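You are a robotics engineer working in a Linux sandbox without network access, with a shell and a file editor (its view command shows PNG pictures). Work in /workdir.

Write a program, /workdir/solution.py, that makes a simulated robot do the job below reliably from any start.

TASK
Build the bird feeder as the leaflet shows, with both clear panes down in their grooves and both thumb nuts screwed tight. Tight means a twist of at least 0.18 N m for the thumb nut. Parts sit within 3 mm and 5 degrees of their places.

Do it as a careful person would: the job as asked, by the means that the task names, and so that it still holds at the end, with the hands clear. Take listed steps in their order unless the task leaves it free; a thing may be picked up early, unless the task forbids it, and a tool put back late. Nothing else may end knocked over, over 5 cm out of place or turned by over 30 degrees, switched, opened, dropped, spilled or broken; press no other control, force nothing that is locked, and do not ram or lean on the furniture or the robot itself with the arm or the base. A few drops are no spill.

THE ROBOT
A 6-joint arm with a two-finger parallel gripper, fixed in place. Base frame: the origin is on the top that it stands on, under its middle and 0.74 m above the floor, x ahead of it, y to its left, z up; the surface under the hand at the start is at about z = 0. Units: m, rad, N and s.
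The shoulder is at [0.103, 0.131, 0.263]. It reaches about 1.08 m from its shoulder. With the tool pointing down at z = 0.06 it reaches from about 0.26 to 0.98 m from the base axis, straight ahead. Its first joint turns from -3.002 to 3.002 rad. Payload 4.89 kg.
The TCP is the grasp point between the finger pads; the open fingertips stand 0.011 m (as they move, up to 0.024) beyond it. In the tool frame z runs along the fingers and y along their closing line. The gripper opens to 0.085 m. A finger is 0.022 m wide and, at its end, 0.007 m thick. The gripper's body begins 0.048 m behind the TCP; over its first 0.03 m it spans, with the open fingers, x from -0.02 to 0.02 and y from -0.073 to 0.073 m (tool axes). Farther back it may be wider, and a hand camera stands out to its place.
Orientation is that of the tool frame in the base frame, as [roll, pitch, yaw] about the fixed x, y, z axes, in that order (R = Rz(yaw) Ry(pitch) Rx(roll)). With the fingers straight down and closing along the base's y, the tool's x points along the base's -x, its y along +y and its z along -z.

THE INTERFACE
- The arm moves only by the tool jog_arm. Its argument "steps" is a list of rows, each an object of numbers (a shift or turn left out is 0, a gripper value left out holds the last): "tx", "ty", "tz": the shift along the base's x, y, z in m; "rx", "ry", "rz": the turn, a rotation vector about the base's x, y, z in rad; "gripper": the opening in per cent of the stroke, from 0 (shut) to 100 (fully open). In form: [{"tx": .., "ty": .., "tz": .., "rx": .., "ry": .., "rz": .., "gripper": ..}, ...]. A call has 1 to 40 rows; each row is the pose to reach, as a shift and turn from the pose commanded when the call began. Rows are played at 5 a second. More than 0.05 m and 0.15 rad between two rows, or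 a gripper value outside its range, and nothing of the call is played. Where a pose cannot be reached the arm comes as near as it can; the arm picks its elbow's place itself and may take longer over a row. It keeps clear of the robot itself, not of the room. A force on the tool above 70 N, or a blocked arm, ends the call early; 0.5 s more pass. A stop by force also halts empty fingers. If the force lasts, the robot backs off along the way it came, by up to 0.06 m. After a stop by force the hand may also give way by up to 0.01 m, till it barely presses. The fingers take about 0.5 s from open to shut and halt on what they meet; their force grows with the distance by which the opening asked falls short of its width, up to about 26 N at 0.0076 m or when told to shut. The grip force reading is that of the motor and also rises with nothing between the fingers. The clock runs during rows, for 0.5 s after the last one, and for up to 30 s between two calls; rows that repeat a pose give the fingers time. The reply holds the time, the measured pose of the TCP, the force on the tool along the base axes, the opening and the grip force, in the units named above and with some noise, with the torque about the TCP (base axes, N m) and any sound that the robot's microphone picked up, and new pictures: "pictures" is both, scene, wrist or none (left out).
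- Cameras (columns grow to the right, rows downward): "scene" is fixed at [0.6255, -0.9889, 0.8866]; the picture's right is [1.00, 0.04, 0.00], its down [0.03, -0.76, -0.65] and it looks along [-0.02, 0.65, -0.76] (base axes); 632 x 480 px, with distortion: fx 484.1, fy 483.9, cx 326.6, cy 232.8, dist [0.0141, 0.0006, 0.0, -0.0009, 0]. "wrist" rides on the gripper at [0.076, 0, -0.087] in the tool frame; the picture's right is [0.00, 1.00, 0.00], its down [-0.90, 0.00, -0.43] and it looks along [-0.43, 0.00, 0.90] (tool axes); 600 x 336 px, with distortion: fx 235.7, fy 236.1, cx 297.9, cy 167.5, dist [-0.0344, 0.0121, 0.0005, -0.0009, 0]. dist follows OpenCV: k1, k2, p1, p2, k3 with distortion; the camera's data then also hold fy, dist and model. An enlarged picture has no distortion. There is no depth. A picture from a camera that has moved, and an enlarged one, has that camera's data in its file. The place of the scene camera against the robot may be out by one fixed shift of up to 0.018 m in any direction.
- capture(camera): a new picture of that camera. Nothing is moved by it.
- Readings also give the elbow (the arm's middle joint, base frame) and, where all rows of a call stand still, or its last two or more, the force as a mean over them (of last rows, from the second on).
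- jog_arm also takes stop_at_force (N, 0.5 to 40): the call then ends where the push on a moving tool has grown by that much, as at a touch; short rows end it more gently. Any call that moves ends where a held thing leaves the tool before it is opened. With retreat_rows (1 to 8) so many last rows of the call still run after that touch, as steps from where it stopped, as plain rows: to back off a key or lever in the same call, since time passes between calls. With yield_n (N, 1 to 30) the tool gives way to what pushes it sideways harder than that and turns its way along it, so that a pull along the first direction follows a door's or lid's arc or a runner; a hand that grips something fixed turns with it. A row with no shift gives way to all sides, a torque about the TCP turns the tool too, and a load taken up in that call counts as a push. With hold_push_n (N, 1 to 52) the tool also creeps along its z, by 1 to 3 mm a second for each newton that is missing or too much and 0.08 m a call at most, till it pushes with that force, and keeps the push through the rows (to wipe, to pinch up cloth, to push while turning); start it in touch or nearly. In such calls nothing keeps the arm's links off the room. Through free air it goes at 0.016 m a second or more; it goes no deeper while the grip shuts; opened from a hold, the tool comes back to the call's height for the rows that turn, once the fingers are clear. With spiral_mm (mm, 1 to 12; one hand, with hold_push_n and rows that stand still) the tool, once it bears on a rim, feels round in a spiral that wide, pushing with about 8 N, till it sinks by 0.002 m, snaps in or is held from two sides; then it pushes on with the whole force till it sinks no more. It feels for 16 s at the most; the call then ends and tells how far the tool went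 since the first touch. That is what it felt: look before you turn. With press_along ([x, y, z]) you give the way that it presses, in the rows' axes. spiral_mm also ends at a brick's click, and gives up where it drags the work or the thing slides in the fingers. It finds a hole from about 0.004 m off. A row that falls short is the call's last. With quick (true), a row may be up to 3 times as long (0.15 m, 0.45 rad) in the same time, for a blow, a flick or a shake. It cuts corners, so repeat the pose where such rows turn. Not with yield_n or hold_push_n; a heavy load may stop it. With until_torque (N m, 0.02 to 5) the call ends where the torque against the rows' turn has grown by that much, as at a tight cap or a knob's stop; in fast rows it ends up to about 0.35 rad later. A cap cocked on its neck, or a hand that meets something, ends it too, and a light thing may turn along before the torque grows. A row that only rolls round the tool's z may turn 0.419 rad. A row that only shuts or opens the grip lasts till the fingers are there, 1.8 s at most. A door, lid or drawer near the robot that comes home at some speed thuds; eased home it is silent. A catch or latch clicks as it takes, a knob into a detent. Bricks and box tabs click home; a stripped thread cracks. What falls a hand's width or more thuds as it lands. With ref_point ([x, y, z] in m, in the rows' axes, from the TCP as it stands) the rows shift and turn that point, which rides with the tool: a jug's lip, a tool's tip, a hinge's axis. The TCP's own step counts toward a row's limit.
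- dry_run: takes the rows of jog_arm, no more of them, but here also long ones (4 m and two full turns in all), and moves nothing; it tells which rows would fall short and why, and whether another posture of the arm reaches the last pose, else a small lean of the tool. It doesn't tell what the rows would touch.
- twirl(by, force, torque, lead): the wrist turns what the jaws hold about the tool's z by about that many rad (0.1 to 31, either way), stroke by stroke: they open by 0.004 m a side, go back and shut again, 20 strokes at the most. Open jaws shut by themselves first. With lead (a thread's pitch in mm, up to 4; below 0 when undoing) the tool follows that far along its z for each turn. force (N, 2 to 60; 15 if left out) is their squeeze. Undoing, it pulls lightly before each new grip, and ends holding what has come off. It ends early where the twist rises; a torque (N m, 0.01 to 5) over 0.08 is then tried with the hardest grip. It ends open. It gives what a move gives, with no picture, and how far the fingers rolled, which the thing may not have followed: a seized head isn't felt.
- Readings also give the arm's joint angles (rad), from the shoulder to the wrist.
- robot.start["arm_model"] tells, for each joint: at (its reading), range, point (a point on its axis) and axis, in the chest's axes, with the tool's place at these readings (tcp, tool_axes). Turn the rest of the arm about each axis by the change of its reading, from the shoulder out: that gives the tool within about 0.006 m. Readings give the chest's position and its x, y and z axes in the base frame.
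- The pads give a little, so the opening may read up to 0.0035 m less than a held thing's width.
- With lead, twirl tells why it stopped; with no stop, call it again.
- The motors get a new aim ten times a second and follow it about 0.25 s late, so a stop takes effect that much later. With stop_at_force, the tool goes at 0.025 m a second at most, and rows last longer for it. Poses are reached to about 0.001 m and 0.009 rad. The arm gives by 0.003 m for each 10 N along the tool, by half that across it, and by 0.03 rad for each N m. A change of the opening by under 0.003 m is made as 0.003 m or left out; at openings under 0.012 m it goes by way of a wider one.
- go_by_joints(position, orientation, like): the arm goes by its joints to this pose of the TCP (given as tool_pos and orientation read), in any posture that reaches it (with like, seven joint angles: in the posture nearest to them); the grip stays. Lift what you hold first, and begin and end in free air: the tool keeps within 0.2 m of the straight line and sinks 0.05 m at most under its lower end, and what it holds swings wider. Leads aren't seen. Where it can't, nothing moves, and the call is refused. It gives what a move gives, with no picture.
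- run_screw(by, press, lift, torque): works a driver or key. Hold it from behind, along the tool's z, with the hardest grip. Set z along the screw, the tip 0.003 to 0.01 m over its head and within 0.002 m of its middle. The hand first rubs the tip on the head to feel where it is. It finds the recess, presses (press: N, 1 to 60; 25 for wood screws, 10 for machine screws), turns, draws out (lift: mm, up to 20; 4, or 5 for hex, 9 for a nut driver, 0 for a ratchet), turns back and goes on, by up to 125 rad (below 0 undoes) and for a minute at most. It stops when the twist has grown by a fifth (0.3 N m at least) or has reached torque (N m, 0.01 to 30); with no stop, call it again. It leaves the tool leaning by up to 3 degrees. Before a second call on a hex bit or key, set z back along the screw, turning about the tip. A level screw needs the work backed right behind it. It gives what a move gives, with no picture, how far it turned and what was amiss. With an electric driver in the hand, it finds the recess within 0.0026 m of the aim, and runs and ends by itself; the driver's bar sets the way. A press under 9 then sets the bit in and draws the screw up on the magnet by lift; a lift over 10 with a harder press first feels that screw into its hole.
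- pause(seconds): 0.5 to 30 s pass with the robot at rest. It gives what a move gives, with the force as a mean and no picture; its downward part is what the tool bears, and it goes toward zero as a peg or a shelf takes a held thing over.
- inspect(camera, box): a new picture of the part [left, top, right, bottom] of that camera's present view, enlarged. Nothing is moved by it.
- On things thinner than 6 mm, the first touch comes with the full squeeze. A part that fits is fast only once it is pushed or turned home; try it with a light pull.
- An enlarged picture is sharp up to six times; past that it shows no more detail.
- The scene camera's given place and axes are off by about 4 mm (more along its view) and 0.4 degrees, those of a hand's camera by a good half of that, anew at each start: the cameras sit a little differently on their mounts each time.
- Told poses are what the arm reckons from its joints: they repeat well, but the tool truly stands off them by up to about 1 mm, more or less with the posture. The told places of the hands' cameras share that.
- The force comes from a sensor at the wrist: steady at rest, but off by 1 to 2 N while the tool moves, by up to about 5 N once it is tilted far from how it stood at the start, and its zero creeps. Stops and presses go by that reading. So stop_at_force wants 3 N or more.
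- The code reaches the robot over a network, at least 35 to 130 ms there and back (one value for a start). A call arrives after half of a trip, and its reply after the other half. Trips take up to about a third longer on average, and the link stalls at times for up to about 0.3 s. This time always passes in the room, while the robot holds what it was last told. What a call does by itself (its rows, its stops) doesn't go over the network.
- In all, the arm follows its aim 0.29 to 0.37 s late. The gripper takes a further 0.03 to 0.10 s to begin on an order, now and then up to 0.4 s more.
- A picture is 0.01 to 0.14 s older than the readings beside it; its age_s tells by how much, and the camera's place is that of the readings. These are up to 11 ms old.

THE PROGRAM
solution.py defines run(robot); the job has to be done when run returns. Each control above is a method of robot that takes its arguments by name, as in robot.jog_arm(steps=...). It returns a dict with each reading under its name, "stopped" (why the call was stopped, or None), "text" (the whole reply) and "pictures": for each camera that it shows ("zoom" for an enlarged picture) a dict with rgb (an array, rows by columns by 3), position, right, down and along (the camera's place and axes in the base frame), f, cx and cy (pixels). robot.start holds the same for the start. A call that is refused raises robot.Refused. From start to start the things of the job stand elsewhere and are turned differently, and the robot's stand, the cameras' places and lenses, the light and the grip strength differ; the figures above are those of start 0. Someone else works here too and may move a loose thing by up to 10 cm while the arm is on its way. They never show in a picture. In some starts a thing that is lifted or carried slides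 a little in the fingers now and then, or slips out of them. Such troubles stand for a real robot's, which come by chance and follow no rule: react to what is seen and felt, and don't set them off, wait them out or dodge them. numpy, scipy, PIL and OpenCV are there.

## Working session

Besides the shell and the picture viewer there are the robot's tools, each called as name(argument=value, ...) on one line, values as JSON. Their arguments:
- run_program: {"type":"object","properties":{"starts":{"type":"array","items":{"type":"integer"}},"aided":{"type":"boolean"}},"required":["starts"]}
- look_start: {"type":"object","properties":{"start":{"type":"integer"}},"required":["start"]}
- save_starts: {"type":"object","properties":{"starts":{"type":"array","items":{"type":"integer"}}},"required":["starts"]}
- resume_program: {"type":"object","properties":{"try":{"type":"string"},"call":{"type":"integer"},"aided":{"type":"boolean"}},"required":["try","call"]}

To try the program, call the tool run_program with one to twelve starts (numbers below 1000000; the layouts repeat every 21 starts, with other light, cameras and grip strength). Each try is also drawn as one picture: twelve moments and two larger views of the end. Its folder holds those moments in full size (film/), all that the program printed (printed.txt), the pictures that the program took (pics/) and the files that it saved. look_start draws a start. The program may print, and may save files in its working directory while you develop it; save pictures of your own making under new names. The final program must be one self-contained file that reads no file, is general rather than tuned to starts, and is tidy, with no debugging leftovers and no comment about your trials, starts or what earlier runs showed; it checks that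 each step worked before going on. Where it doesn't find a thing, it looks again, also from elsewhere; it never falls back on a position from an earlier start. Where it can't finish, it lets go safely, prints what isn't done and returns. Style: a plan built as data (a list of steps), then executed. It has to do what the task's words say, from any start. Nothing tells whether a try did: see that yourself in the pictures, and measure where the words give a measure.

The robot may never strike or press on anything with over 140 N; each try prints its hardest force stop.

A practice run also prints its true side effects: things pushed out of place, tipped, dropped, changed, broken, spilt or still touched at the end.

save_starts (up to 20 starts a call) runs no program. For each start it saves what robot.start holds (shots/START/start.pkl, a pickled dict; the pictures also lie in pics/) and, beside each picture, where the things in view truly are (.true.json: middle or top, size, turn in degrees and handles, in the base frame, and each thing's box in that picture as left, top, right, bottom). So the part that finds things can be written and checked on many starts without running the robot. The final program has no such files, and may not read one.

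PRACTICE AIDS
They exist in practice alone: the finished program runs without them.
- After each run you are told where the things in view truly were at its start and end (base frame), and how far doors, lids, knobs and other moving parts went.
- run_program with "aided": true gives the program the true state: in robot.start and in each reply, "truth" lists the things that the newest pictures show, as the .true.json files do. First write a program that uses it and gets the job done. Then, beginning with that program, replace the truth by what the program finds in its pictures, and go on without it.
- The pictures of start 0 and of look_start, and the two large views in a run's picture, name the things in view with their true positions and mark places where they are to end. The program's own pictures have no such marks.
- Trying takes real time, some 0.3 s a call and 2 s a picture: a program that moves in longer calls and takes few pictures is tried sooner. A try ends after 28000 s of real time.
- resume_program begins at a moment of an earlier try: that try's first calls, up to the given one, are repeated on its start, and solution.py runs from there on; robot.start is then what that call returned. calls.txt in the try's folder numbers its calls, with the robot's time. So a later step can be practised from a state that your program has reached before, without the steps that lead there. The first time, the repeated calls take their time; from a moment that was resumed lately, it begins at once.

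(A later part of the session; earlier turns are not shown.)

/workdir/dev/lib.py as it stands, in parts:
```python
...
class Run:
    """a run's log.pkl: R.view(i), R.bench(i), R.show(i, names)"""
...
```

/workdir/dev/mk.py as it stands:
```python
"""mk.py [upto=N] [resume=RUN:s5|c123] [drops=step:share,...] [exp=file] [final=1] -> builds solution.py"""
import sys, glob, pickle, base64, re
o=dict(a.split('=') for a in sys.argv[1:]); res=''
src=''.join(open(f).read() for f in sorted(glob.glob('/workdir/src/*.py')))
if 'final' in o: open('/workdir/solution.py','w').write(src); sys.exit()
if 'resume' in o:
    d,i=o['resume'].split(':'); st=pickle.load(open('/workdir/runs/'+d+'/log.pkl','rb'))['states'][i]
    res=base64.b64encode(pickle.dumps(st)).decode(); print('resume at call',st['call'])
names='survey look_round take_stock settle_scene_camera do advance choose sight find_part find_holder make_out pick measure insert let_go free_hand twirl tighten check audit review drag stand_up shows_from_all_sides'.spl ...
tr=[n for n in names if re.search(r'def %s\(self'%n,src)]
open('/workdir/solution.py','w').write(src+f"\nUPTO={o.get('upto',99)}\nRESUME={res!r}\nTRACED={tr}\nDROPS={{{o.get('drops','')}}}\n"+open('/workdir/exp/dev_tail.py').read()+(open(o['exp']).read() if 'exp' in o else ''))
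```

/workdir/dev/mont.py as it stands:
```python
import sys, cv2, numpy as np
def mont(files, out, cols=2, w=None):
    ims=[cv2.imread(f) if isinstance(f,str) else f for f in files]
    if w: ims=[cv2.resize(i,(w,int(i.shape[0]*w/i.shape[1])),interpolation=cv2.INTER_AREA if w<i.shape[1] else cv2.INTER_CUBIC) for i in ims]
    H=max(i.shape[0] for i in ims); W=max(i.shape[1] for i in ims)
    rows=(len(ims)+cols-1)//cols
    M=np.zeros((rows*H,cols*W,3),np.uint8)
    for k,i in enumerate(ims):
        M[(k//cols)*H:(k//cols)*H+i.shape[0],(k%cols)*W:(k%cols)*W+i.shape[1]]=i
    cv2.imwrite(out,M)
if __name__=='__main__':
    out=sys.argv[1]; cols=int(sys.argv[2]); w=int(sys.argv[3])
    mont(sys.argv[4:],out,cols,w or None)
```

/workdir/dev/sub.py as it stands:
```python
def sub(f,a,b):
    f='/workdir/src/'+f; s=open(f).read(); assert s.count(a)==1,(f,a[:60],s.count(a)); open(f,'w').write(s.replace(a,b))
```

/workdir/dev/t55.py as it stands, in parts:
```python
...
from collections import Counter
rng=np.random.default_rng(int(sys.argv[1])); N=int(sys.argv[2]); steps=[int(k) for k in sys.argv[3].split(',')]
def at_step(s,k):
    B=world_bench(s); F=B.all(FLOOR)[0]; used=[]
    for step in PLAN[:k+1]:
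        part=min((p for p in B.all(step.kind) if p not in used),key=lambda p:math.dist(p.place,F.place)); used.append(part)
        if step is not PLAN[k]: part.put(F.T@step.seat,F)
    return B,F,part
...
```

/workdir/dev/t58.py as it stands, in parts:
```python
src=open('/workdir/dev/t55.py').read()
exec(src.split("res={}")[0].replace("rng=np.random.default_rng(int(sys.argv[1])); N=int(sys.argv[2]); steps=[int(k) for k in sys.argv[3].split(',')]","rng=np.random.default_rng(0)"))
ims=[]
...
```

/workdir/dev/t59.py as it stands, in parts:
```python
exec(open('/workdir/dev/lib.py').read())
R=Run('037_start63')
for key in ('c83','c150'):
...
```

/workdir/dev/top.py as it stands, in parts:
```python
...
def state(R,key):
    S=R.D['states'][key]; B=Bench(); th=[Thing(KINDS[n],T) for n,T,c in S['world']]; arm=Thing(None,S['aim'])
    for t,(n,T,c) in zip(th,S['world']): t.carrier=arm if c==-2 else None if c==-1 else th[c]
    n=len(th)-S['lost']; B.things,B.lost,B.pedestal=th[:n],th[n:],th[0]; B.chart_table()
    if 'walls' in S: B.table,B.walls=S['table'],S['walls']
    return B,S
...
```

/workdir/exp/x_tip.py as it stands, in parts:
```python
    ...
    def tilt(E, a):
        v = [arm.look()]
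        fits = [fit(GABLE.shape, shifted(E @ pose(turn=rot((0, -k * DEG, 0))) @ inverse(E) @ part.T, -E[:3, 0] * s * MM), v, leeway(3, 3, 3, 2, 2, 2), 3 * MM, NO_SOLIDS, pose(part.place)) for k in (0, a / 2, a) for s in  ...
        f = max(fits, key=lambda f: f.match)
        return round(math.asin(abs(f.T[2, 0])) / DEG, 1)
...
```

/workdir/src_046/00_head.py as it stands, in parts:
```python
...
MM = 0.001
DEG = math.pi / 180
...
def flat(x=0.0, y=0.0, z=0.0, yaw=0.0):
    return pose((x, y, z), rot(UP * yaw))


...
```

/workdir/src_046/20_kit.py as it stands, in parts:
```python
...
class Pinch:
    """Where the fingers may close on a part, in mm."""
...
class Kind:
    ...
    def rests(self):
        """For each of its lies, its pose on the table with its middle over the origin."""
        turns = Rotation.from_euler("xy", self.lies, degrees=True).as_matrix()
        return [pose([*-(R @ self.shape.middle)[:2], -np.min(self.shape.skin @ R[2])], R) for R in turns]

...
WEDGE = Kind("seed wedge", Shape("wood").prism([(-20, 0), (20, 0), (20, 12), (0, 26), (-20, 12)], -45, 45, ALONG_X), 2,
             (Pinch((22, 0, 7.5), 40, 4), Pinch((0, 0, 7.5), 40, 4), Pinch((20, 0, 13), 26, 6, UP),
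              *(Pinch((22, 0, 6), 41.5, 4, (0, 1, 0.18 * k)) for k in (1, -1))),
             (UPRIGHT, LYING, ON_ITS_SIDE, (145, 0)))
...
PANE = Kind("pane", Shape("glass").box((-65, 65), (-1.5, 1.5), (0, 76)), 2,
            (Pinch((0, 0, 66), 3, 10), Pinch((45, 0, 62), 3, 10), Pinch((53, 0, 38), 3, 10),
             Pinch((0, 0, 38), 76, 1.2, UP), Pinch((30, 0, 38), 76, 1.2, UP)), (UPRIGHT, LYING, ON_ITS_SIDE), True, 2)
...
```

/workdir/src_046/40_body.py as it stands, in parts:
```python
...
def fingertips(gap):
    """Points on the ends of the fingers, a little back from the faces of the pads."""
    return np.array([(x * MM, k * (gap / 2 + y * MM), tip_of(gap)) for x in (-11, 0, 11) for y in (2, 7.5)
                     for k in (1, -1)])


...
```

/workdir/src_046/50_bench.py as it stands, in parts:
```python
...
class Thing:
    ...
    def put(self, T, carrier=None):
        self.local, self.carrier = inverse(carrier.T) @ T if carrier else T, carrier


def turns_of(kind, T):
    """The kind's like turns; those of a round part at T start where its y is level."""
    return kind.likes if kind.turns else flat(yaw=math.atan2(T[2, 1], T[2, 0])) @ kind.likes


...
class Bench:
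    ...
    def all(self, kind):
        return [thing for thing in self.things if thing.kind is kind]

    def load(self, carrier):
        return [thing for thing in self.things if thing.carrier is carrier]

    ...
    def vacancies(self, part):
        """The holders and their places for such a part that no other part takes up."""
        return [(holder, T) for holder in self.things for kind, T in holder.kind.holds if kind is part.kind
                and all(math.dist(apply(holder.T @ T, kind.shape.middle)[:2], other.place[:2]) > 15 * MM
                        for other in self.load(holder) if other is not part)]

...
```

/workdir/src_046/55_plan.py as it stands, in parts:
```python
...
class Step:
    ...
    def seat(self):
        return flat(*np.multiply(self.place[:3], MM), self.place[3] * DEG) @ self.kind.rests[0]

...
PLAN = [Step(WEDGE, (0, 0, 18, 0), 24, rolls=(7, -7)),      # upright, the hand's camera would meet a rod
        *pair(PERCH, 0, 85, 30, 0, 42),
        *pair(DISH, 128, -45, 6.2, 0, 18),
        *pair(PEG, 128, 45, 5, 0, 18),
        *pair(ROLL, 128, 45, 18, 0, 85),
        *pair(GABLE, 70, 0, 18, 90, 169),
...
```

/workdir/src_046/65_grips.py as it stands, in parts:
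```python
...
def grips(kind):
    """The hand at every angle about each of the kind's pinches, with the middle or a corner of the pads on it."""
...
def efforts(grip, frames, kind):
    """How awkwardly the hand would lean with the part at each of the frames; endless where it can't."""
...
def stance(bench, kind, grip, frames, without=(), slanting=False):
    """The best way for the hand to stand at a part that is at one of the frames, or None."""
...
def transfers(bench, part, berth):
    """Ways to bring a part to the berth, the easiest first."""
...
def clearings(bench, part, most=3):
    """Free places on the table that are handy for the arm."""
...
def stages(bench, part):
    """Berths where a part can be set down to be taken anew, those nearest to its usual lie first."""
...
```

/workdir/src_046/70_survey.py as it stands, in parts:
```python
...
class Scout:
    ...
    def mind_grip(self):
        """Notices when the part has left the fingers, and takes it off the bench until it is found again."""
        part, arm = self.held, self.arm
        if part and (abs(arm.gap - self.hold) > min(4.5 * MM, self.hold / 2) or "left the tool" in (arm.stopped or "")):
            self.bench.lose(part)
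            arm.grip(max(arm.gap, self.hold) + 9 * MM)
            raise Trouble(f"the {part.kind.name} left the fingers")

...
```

View /workdir/dev/o.png

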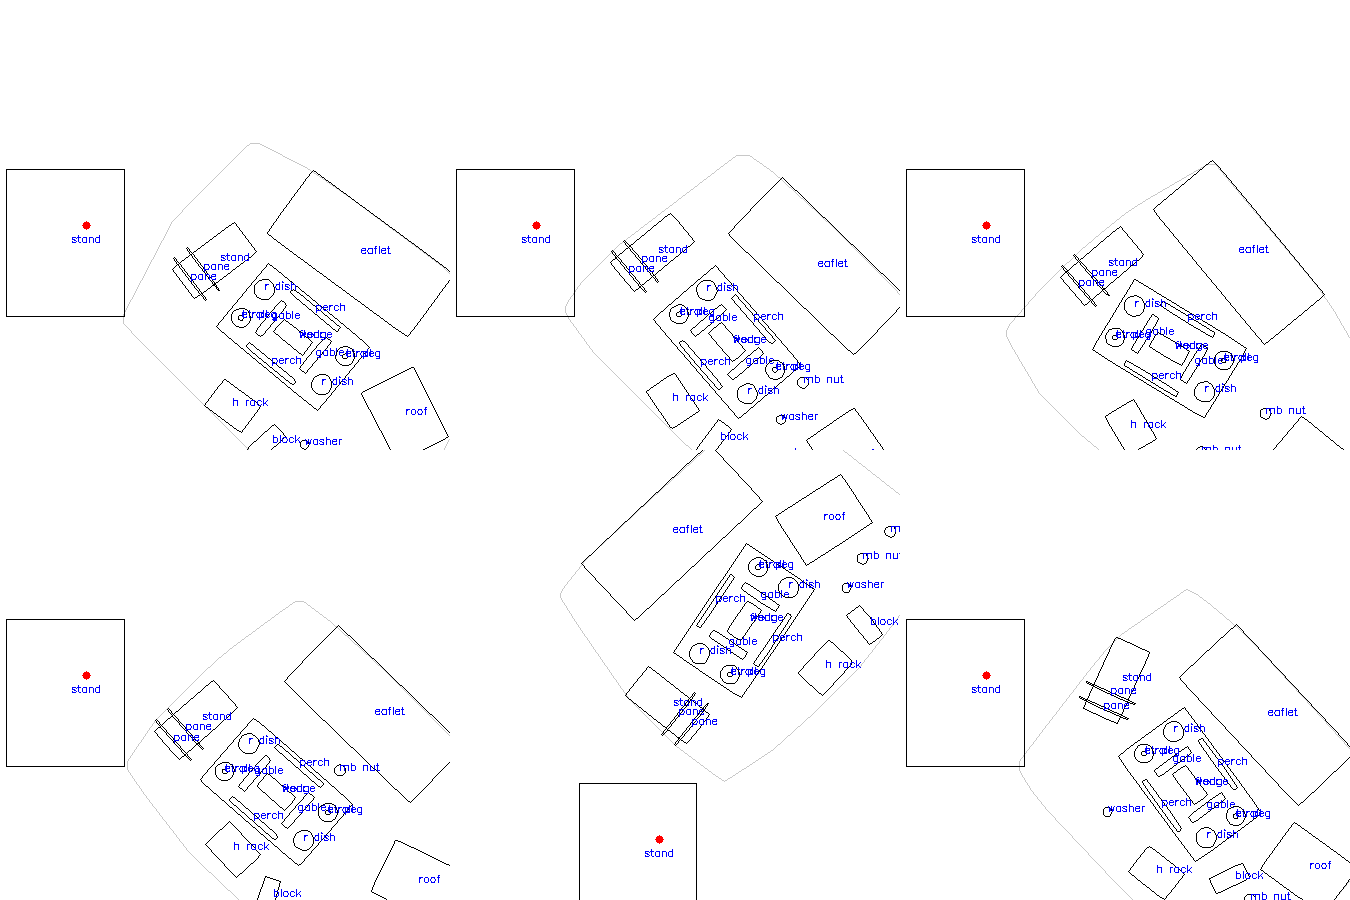

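```bash
cd /workdir; cat > dev/t60.py <<'EOF'
src=open('/workdir/dev/t55.py').read()
exec(src.split("res={}")[0].replace("rng=np.random.default_rng(int(sys.argv[1])); N=int(sys.argv[2]); steps=[int(k) for k in sys.argv[3].split(',')]","rng=np.random.default_rng(0)"))
base=PANE.pinches
for s in map(int,sys.argv[2:]):
  for k in map(int,sys.argv[1].split(',')):
    B,F,part=at_step(s,k); step=PLAN[k]; part.put(part.T); txt=''
    holder,T=B.vacancies(part)[0]
    for px in (0,10,18,26,34):
        PANE.pinches=(Pinch((px,0,66),3,10),); grips.cache_clear(); txt+=' px%d:'%px
        for x in (-25,0,25):
            part.put(holder.T@T@flat(x*MM)@PANE.rests[1],holder)
            here=part.T@turns_of(PANE,part.T); there=F.T@step.seat@PANE.likes
            G=[g for g in grips(PANE) if efforts(g,here,PANE).min()<np.inf and efforts(g,there,PANE).min()<np.inf]
            a=[bool(stance(B,PANE,g,here)) for g in G]; b=[bool(stance(B,PANE,g,there,(part,))) for g in G]
            txt+=' %d'%sum(p and q for p,q in zip(a,b))
        txt+=' (put %d)'%sum(b)
    print(s,k,txt,flush=True)
EOF
(timeout 500 python3 dev/t60.py 11,12 3 4 10 14 > dev/a.txt 2>&1 &) ; timeout 500 python3 dev/t60.py 11,12 5 6 15 0 > dev/b.txt 2>&1; sleep 10; cat dev/a.txt dev/b.txt
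cat > dev/t61.py <<'EOF'
src=open('/workdir/dev/t55.py').read()
exec(src.split("res={}")[0].replace("rng=np.random.default_rng(int(sys.argv[1])); N=int(sys.argv[2]); steps=[int(k) for k in sys.argv[3].split(',')]","rng=np.random.default_rng(0)"))
B,F,part=at_step(0,0); place=next(clearings(B,part))
R=Run('037_start63'); B2,S=state(R,'c83'); U=B2.all(WEDGE)[0].T; print(U[2],WEDGE.rests[3][2])
for yaw in range(0,360,30):
    part.put(flat(*place,yaw*DEG)@WEDGE.rests[3]); o=[]
    for n,b in enumerate(stages(B,part)):
        t=next(transfers(B,part,b),None); o.append('%.0f'%t.cost if t else '-')
    print(yaw,o)
EOF
python3 dev/t61.py
```

```text
3 11  px0: 0 0 0 (put 28) px10: 0 0 0 (put 25) px18: 0 0 0 (put 26) px26: 1 0 0 (put 26) px34: 0 0 0 (put 29)
3 12  px0: 0 0 6 (put 28) px10: 0 0 2 (put 25) px18: 0 0 3 (put 26) px26: 1 0 4 (put 26) px34: 0 0 0 (put 29)
4 11  px0: 0 0 0 (put 28) px10: 0 0 0 (put 25) px18: 0 0 0 (put 26) px26: 0 0 0 (put 26) px34: 0 0 0 (put 29)
4 12  px0: 0 0 0 (put 28) px10: 0 0 0 (put 25) px18: 0 0 0 (put 26) px26: 0 0 1 (put 26) px34: 0 0 0 (put 29)
10 11  px0: 0 0 0 (put 28) px10: 0 0 0 (put 25) px18: 0 0 0 (put 26) px26: 0 0 0 (put 26) px34: 0 0 0 (put 29)
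10 12  px0: 0 0 0 (put 28) px10: 0 0 0 (put 25) px18: 0 0 0 (put 26) px26: 0 0 0 (put 26) px34: 0 0 0 (put 29)
14 11  px0: 0 0 0 (put 28) px10: 0 0 0 (put 25) px18: 0 0 0 (put 26) px26: 0 0 0 (put 26) px34: 0 0 0 (put 29)
14 12  px0: 0 0 0 (put 28) px10: 0 0 0 (put 25) px18: 0 0 0 (put 26) px26: 0 0 0 (put 26) px34: 0 0 0 (put 29)
5 11  px0: 0 0 0 (put 28) px10: 0 0 0 (put 25) px18: 0 0 0 (put 26) px26: 0 0 0 (put 26) px34: 0 0 0 (put 29)
5 12  px0: 0 0 0 (put 28) px10: 0 0 0 (put 25) px18: 0 0 0 (put 26) px26: 0 0 0 (put 26) px34: 0 0 0 (put 29)
6 11  px0: 0 0 0 (put 28) px10: 0 0 0 (put 25) px18: 0 0 0 (put 26) px26: 0 0 0 (put 26) px34: 0 0 0 (put 29)
6 12  px0: 0 0 0 (put 28) px10: 0 0 0 (put 25) px18: 0 0 0 (put 26) px26: 0 0 0 (put 26) px34: 0 0 0 (put 29)
15 11  px0: 0 0 0 (put 28) px10: 0 0 0 (put 25) px18: 0 0 0 (put 26) px26: 0 0 0 (put 26) px34: 0 0 0 (put 29)
15 12  px0: 0 0 2 (put 28) px10: 0 0 1 (put 25) px18: 0 0 1 (put 26) px26: 0 0 1 (put 26) px34: 0 0 0 (put 29)
0 11  px0: 0 0 0 (put 28) px10: 0 0 0 (put 25) px18: 0 0 0 (put 26) px26: 0 0 0 (put 26) px34: 0 0 0 (put 29)
0 12  px0: 14 6 12 (put 28) px10: 12 7 8 (put 25) px18: 7 7 8 (put 26) px26: 6 6 9 (put 26) px34: 6 1 2 (put 29)
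[-0.    0.58 -0.82  0.02] [ 0.    0.57 -0.82  0.02]
0 ['-', '-', '-', '-', '-', '-', '-', '-', '-', '-', '-', '-']
30 ['-', '-', '-', '-', '-', '-', '-', '-', '-', '13', '13', '13']
60 ['-', '-', '-', '-', '-', '-', '-', '-', '-', '13', '12', '12']
90 ['-', '-', '-', '-', '-', '-', '-', '-', '-', '13', '13', '13']
120 ['-', '-', '-', '-', '-', '-', '-', '-', '-', '13', '12', '13']
150 ['-', '-', '-', '-', '-', '-', '-', '-', '-', '14', '14', '14']
180 ['-', '-', '-', '-', '-', '-', '-', '-', '-', '15', '15', '15']
210 ['-', '-', '-', '-', '-', '-', '-', '-', '-', '-', '-', '-']
240 ['-', '-', '-', '-', '-', '-', '-', '-', '-', '-', '-', '-']
270 ['-', '-', '-', '-', '-', '-', '-', '-', '-', '-', '-', '-']
300 ['-', '-', '-', '-', '-', '-', '-', '-', '-', '-', '-', '-']
330 ['-', '-', '-', '-', '-', '-', '-', '-', '-', '-', '-', '-']
```

```bash
cd /workdir; for b in 019 021 025 026 041 042 044; do echo -n "$b: "; grep -h "^ ! advance.*left the fingers\|^ ! do.*left the fingers" runs/${b}_*/trace.txt | sed 's/.*: the //; s/ left the fingers//' | sort | uniq -c | tr -s ' \n' ' '; echo; done; python3 - <<'EOF'
import pickle,glob
p=glob.glob('/workdir/shots/*/start.pkl')[0]; S=pickle.load(open(p,'rb'))
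m=S['arm_model']; print([j['range'] for j in (m['joints'] if 'joints' in m else m)] if not isinstance(m,dict) or 'joints' in m else m)
EOF
cat > dev/t62.py <<'EOF'
exec(open('/workdir/dev/lib.py').read())
here=WEDGE.rests[3]@WEDGE.likes; there=WEDGE.rests[1]@WEDGE.likes
for g in grips(WEDGE):
    if g.pinch.width==41.5:
        up=here[:,2]@g.tool; low=np.min(up[:,:3]@fingertips(g.width).T,1)+up[:,3]; tilt=np.arccos(-up[:,2])/DEG; cant=np.arcsin(abs(up[:,1]))/DEG
        if efforts(g,there,WEDGE).min()<np.inf:
            for i in (0,1):
                if tilt[i]<72 and low[i]>-1*MM: print(i,'tilt %.0f cant %.0f low %.2f graze %.2f cost %.1f'%(tilt[i],cant[i],low[i]*1000,g.graze*1000,g.cost))
EOF
python3 dev/t62.py
```

```text
019:  3 pane 1 seed wedge 1 thumb nut 
021:  1 gable 1 pane 1 thumb nut 1 water dish 
025:  1 roof 2 thumb nut 
026:  2 pane 4 suet roll 1 water dish 
041:  1 suet peg 3 suet roll 
042:  2 pane 2 roof 1 seed wedge 1 suet roll 
044:  1 gable 4 pane 1 roof 1 suet peg 1 suet roll 2 thumb nut 
{'at': [-0.72693, 0.20368, 0.0, 1.63729, 1.8415, 1.57149, -0.72623], 'range': [[-2.96706, 2.96706], [-1.65806, 1.95477], [0.0, 0.0], [0.03491, 2.86234], [-1.15192, 4.76475], [-2.96706, 2.96706], [-3.05433, 3.05433]], 'point': [[0.06, 0.0, 0.0], [0.1517, 0.1031, 0.0], [0.1517, 0.1031, 0.0], [0.1289, -0.0519, 0.4162], [0.4112, -0.303, 0.3116], [0.4956, -0.2081, 0.3116], [0.5703, -0.2746, 0.2116]], 'axis': [[0.0, 0.0, 1.0], [0.6646, 0.7472, 0.0], [0.0, 0.0, 0.0], [0.6646, 0.7472, 0.0], [-0.6646, -0.7472, 0.0], [-0.7472, 0.6646, -0.0005], [-0.0001, -0.0008, -1.0]], 'slides': [False, False, False, False, False, False, False], 'tcp': [0.5703, -0.2747, 0.0696], 'tool_axes': [[-1.0, 0.0006, 0.0001], [0.0006, 1.0, -0.0008], [-0.0001, -0.0008, -1.0]]}
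0 tilt 70 cant 25 low -0.70 graze 0.80 cost 3.7
0 tilt 63 cant 25 low -0.75 graze 0.80 cost 3.7
0 tilt 56 cant 25 low -0.72 graze 0.80 cost 3.7
0 tilt 50 cant 25 low -0.60 graze 0.80 cost 3.7
0 tilt 44 cant 25 low -0.39 graze 0.80 cost 3.7
0 tilt 38 cant 25 low -0.09 graze 0.80 cost 3.7
0 tilt 33 cant 25 low 0.29 graze 0.80 cost 3.7
0 tilt 33 cant 25 low 0.29 graze 0.80 cost 3.7
0 tilt 38 cant 25 low -0.09 graze 0.80 cost 3.7
0 tilt 44 cant 25 low -0.39 graze 0.80 cost 3.7
0 tilt 50 cant 25 low -0.60 graze 0.80 cost 3.7
0 tilt 56 cant 25 low -0.72 graze 0.80 cost 3.7
0 tilt 63 cant 25 low -0.75 graze 0.80 cost 3.7
0 tilt 70 cant 25 low -0.70 graze 0.80 cost 3.7
0 tilt 33 cant 25 low 0.29 graze 0.80 cost 3.7
0 tilt 38 cant 25 low -0.09 graze 0.80 cost 3.7
0 tilt 44 cant 25 low -0.39 graze 0.80 cost 3.7
0 tilt 50 cant 25 low -0.60 graze 0.80 cost 3.7
0 tilt 56 cant 25 low -0.72 graze 0.80 cost 3.7
0 tilt 63 cant 25 low -0.75 graze 0.80 cost 3.7
0 tilt 70 cant 25 low -0.70 graze 0.80 cost 3.7
0 tilt 70 cant 25 low -0.70 graze 0.80 cost 3.7
0 tilt 63 cant 25 low -0.75 graze 0.80 cost 3.7
0 tilt 56 cant 25 low -0.72 graze 0.80 cost 3.7
0 tilt 50 cant 25 low -0.60 graze 0.80 cost 3.7
0 tilt 44 cant 25 low -0.39 graze 0.80 cost 3.7
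0 tilt 38 cant 25 low -0.09 graze 0.80 cost 3.7
0 tilt 33 cant 25 low 0.29 graze 0.80 cost 3.7
1 tilt 70 cant 25 low -0.70 graze 0.80 cost 3.9
1 tilt 63 cant 25 low -0.75 graze 0.80 cost 3.9
1 tilt 56 cant 25 low -0.72 graze 0.80 cost 3.9
1 tilt 50 cant 25 low -0.60 graze 0.80 cost 3.9
1 tilt 44 cant 25 low -0.39 graze 0.80 cost 3.9
1 tilt 38 cant 25 low -0.09 graze 0.80 cost 3.9
1 tilt 33 cant 25 low 0.29 graze 0.80 cost 3.9
1 tilt 33 cant 25 low 0.29 graze 0.80 cost 3.9
1 tilt 38 cant 25 low -0.09 graze 0.80 cost 3.9
1 tilt 44 cant 25 low -0.39 graze 0.80 cost 3.9
1 tilt 50 cant 25 low -0.60 graze 0.80 cost 3.9
1 tilt 56 cant 25 low -0.72 graze 0.80 cost 3.9
1 tilt 63 cant 25 low -0.75 graze 0.80 cost 3.9
1 tilt 70 cant 25 low -0.70 graze 0.80 cost 3.9
1 tilt 33 cant 25 low 0.29 graze 0.80 cost 3.9
1 tilt 38 cant 25 low -0.09 graze 0.80 cost 3.9
1 tilt 44 cant 25 low -0.39 graze 0.80 cost 3.9
1 tilt 50 cant 25 low -0.60 graze 0.80 cost 3.9
1 tilt 56 cant 25 low -0.72 graze 0.80 cost 3.9
1 tilt 63 cant 25 low -0.75 graze 0.80 cost 3.9
1 tilt 70 cant 25 low -0.70 graze 0.80 cost 3.9
1 tilt 70 cant 25 low -0.70 graze 0.80 cost 3.9
1 tilt 63 cant 25 low -0.75 graze 0.80 cost 3.9
1 tilt 56 cant 25 low -0.72 graze 0.80 cost 3.9
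1 tilt 50 cant 25 low -0.60 graze 0.80 cost 3.9
1 tilt 44 cant 25 low -0.39 graze 0.80 cost 3.9
1 tilt 38 cant 25 low -0.09 graze 0.80 cost 3.9
1 tilt 33 cant 25 low 0.29 graze 0.80 cost 3.9
```

```bash
cd /workdir; for f in $(grep -l "pane left the fingers" runs/0{19,21,25,26,41,42,44}_*/trace.txt); do echo "== $f"; grep -A60 "pane left the fingers" $f | grep -E "^ (<|!) (found|choose|check|advance)" | head -7 | cut -c1-110; done; for f in $(grep -l "gable left the fingers" runs/0{19,21,25,26,41,42,44}_*/trace.txt); do echo "== $f"; grep -A60 "gable left the fingers" $f | grep -E "^ (<|!) (found|choose|check|advance)" | head -5 | cut -c1-110; done
```

```text
== runs/019_start13/trace.txt
 ! advance: the pane left the fingers
== runs/019_start19/trace.txt
 ! advance: the pane left the fingers
== runs/019_start5/trace.txt
 ! advance: the pane left the fingers
 < found [136.5 281.3   7.4] [0.19, -0.58, -128.22] gable stand
 < choose cost 0.8 pinch (0, 0, 66) lean 8 open 19 berth feeder floor
== runs/021_start24/trace.txt
 ! advance: the pane left the fingers
== runs/026_start42/trace.txt
 ! advance: the pane left the fingers
 < found [376.1 -81.6   6.5] [4.58, -0.94, -24.64] 
 < choose cost 0.9 pinch (0, 0, 66) lean 5 open 19 berth feeder floor
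== runs/026_start53/trace.txt
 ! advance: the pane left the fingers
== runs/042_start96/trace.txt
 ! advance: the pane left the fingers
 ! advance: the pane left the fingers
 < found [342.5 -68.   81.3] [20.91, 178.31, 3.22] gable stand
== runs/044_start1010/trace.txt
 ! advance: the pane left the fingers
== runs/044_start1019/trace.txt
 ! advance: the pane left the fingers
 < found [362.9 -81.6  82. ] [-157.49, 86.84, 0.09] gable stand
 ! advance: the pane left the fingers
 < found [357.6 -82.3  82.3] [85.94, 155.95, 5.51] gable stand
== runs/044_start1027/trace.txt
 ! advance: the pane left the fingers
== runs/021_start34/trace.txt
 ! advance: the gable left the fingers
 < found [340.6 -83.6   6.4] [-0.27, -0.15, 137.27] gable stand
 < choose cost 1.1 pinch (0, 0, 98) lean 0 open 34 berth feeder floor
== runs/044_start1027/trace.txt
 ! advance: the gable left the fingers
 < found [364.9 -95.2   6.5] [-0.05, -0.18, 146.18] gable stand
```

```bash
cd /workdir; for f in runs/019_start13 runs/019_start19 runs/026_start53 runs/042_start96 runs/044_start1010 runs/044_start1027; do echo "== $f"; grep -B2 "pane left the fingers" $f/trace.txt | grep jog | cut -c1-90; grep -A400 "pane left the fingers" $f/trace.txt | grep -E "^ (<|!) (found|choose|check|advance)" | head -4 | cut -c1-110; done
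python3 - <<'EOF'
exec(open('/workdir/dev/sub.py').read())
sub('20_kit.py','Pinch((22, 0, 6), 41.5','Pinch((22, 0, 5.2), 41.5')
EOF
python3 dev/t61.py
```

```text
== runs/019_start13
   #344 jog_arm n=38  d=[288.8 -53.  138.3] t=523 at [ 302.3 -141.7  126.7] F=[-0.1 -0.1 -
   #345 jog_arm n=2  d=[0. 0. 0.] t=524 at [ 302.5 -141.6  126.6] F=[-0.1 -0.2 -0.4] tq=[-
 ! advance: the pane left the fingers
 < found [ 262.6 -165.4    5.2] [-3.46, 1.89, -43.15] gable stand
 < choose cost 2.3 pinch (0, 0, 66) lean 9 open 19 berth feeder floor
 < check  [ 0.1 -0.4  0. ] [0.14, -0.08, 0.1]
== runs/019_start19
   #510 jog_arm n=38  d=[263.7 -79.  134. ] t=684 at [ 339.  -164.5  126.6] F=[-0.4  0.8  
   #511 jog_arm n=2  d=[0. 0. 0.] t=685 at [ 339.2 -164.5  126.6] F=[-0.8  0.9  0.8] tq=[-
 ! advance: the pane left the fingers
 < found [ 303.9 -182.5    5.9] [1.2, 4.64, 146.1] gable stand
 < choose cost 1.4 pinch (0, 0, 66) lean 4 open 19 berth feeder floor
 < check  [-0.2  0.1 -0.6] [0.27, 0.34, 0.04]
== runs/026_start53
   #336 jog_arm n=33  d=[ 223.  -181.4  135.9] t=515 at [ 337.8 -123.   134.6] F=[-0.1 -0.
   #337 jog_arm n=2  d=[0. 0. 0.] t=516 at [ 337.9 -123.2  134.5] F=[-0.3  0.1  0.7] tq=[-
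 ! advance: the pane left the fingers
 < found [ 328.9 -102.5    6.3] [0.06, -0.08, 122.33] gable stand
 < choose cost 0.8 pinch (0, 0, 66) lean 8 open 19 berth feeder floor
 < check  [ 0.2 -0.5 -0.7] [-0.31, -0.3, -0.17]
== runs/042_start96
   #391 jog_arm n=28  d=[269.3  32.5 136. ] t=696 at [380.1 -67.5 133.7] F=[-0.9  1.1 -0.8
   #392 jog_arm n=2  d=[0. 0. 0.] t=697 at [380.3 -67.4 133.5] F=[-1.   1.1 -0.6] tq=[-0.1
   #424 jog_arm n=35  d=[266.2  28.  136.9] t=772 at [371.5 -78.2 134.5] F=[-1.1  0.8 -0.6
   #425 jog_arm n=2  d=[0. 0. 0.] t=774 at [371.9 -78.5 134.4] F=[-1.2  0.9 -0.8] tq=[-0.1
 ! advance: the pane left the fingers
 < found [345.9 -66.8   5.2] [0.49, 5.61, 166.72] gable stand
 < choose cost 1.4 pinch (0, 0, 66) lean 8 open 19 berth feeder floor
 ! advance: the pane left the fingers
== runs/044_start1010
   #331 jog_arm n=32  d=[266.2 -96.6 136.1] t=572 at [ 432.9 -171.1  206. ] F=[ 0.1 -0.6  
   #332 jog_arm n=2  d=[0. 0. 0.] t=574 at [ 432.9 -171.2  206. ] F=[ 0.1 -0.3  0.5] tq=[0
 ! advance: the pane left the fingers
 < found [ 425.3 -170.9   29.1] [-37.92, 13.33, 162.77] 
 < choose cost 2.4 pinch (0, 0, 66) lean 13 open 19 berth feeder floor
 < check  [ 0.  -0.4  0.4] [0.05, -0.02, 0.18]
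== runs/044_start1027
   #377 jog_arm n=38  d=[266.7 -93.1 144.3] t=620 at [ 339.5 -164.   132.9] F=[ 0.1 -0.2 -
   #378 jog_arm n=2  d=[0. 0. 0.] t=621 at [ 339.4 -164.   132.7] F=[ 0.1 -0.2  0. ] tq=[0
 ! advance: the pane left the fingers
 < found [ 297.2 -179.     6.6] [0.72, 2.51, 145.96] gable stand
 < choose cost 1.5 pinch (0, 0, 66) lean 2 open 19 berth feeder floor
 < check  [-0.  -0.5 -0.3] [0.16, 0.05, -0.37]
[-0.    0.58 -0.82  0.02] [ 0.    0.57 -0.82  0.02]
0 ['-', '-', '-', '-', '13', '13', '-', '-', '-', '15', '14', '14']
30 ['-', '-', '-', '-', '13', '13', '-', '-', '-', '12', '11', '11']
60 ['-', '-', '-', '-', '-', '-', '-', '-', '-', '12', '11', '11']
90 ['-', '-', '-', '15', '13', '13', '-', '-', '-', '12', '12', '12']
120 ['-', '-', '-', '15', '13', '13', '-', '-', '-', '12', '11', '12']
150 ['-', '-', '-', '-', '-', '-', '-', '-', '-', '13', '13', '14']
180 ['-', '-', '-', '-', '16', '16', '-', '-', '-', '15', '15', '15']
210 ['-', '-', '-', '-', '-', '-', '-', '-', '-', '-', '-', '-']
240 ['-', '-', '-', '-', '-', '-', '-', '-', '-', '-', '-', '-']
270 ['-', '-', '-', '-', '-', '-', '-', '-', '-', '-', '-', '-']
300 ['-', '-', '-', '-', '-', '-', '-', '-', '-', '-', '-', '-']
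330 ['-', '-', '-', '-', '-', '-', '-', '-', '-', '-', '-', '-']
```

```bash
cd /workdir; python3 dev/mk.py final=1; rm -rf src_047; cp -r src src_047; wc -l solution.py; awk 'length>120' solution.py | wc -l; python3 -m pyflakes solution.py 2>&1 | head; python3 -c "import ast;ast.parse(open('/workdir/solution.py').read())"; grep -n "truth\|open(\|pickle\|start [0-9]" solution.py; sed -n 1,40p solution.py; diff <(cat src_044/*.py) solution.py
```

```text
2309 solution.py
0
python3.13: No module named pyflakes
"""Builds the bird feeder of the leaflet with a six-joint arm, a parallel gripper and two cameras."""
import copy
import math
from dataclasses import dataclass
from functools import cache, cached_property
from itertools import chain, islice, product

import cv2
import numpy as np
from scipy import ndimage
from scipy.spatial.transform import Rotation

MM = 0.001
DEG = math.pi / 180
UP = np.array([0.0, 0.0, 1.0])


class Trouble(Exception):
    """A step did not work out; the message says what was seen or felt."""


# ---------------------------------------------------------------- geometry

def unit(v):
    v = np.asarray(v, float)
    return v / np.maximum(np.linalg.norm(v, axis=-1, keepdims=True), 1e-12)


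def rot(vector):
    return cv2.Rodrigues(np.asarray(vector, float))[0]


def rotvec(matrix):
    return Rotation.from_matrix(matrix).as_rotvec()


def pose(position=(0, 0, 0), turn=None):
    T = np.eye(4)
    T[:3, 3] = position
    if turn is not None:
390c390
<     nut = Shape("brass", 1.5).cylinder((0, 0), 13.5, 5.8, 15.2, rims=(0,)).cylinder((0, 0), 8, 0, 6, painted=False)
---
>     nut = Shape("brass", 1.5).cylinder((0, 0), 13.5, 6, 15.2, rims=(0,)).cylinder((0, 0), 9.05, 0, 3.9, painted=False)
392c392
<              (washer, 4.45, (0.6, 8.4)), (nut, 12.65, (16,)), (nut, 4.8, (0, 16)))
---
>              (washer, 4.45, (0.6, 8.4)), (nut, 12.65, (16,)), (nut, 4.8, (16,)), (nut, 5.2, (0,)))
426a427,431
>     def over(self):
>         """The turn that stands it on its head."""
>         return pose(2 * self.shape.middle, rot((math.pi, 0, 0)))
> 
>     @cached_property
430,431c435
<         over = pose(2 * self.shape.middle, rot((math.pi, 0, 0)))
<         return np.array(turns + [T @ over for T in turns] * self.flips)
---
>         return np.array(turns + [T @ self.over for T in turns] * self.flips)
455c459
<               *(Pinch((22, 0, 6), 41.5, 4, (0, 1, 0.18 * k)) for k in (1, -1))),
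---
>               *(Pinch((22, 0, 5.2), 41.5, 4, (0, 1, 0.18 * k)) for k in (1, -1))),
1086a1091
>     past: tuple = ()            # its latest poses from which no grip led straight to its place
1141a1147
>         part.past = ()
1520,1521c1526,1527
<         return (math.dist(apply(T, kind.shape.middle)[:2], part.place[:2]) > 0.03
<                 or apart(kind.nearest(T, part.T), part.T)[1] > 50 * DEG)
---
>         return all(math.dist(apply(T, kind.shape.middle)[:2], apply(U, kind.shape.middle)[:2]) > 0.03
>                    or apart(kind.nearest(T, U), U)[1] > 50 * DEG for U in (part.T, *part.past))
1839c1845,1848
<             found = fit(shape, shifted(T, shift), views, AS_SEEN, 4 * MM, others, pose(part.place + shift))
---
>             starts = [shifted(T, shift + heading(k * math.pi / 2) * 3 * MM) for k in range(4)] + [T, shifted(T, shift)]
>             starts += [starts[-1] @ NUT.over] * (part.kind is NUT)
>             found = max((fit(shape, U, views, AS_SEEN, 4 * MM, others, pose(apply(U, shape.middle))) for U in starts),
>                         key=lambda found: found.match)
1873a1883,1885
>         def sunk(T):
>             return max(-apply(T, shape.skin)[:, 2].min() - 1.5 * MM, 0.0)
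> 
1874a1887
>             poses = [shifted(T, UP * sunk(T)) for T in poses]
1879c1892
<             return max(fits, key=lambda found: found.score * (found.count > 40))
---
>             return max(fits, key=lambda found: (found.score - 0.05 * sunk(found.T) / MM) * (found.count > 40))
2180c2193,2194
<         return sure(self.judge(part, step, views, self.refit(self.floor, views))[0])
---
>         found = self.judge(part, step, views, self.refit(self.floor, views))[0]
>         return sure(found) and part.place[2] > apply(self.floor.T @ step.seat, part.kind.shape.middle)[2] - 3 * MM
2214a2229,2230
>             arrived = transfer.berth.carrier is self.floor
>             part.past = () if arrived else (*part.past, part.T)
2218d2233
<             arrived = transfer.berth.carrier is self.floor
```

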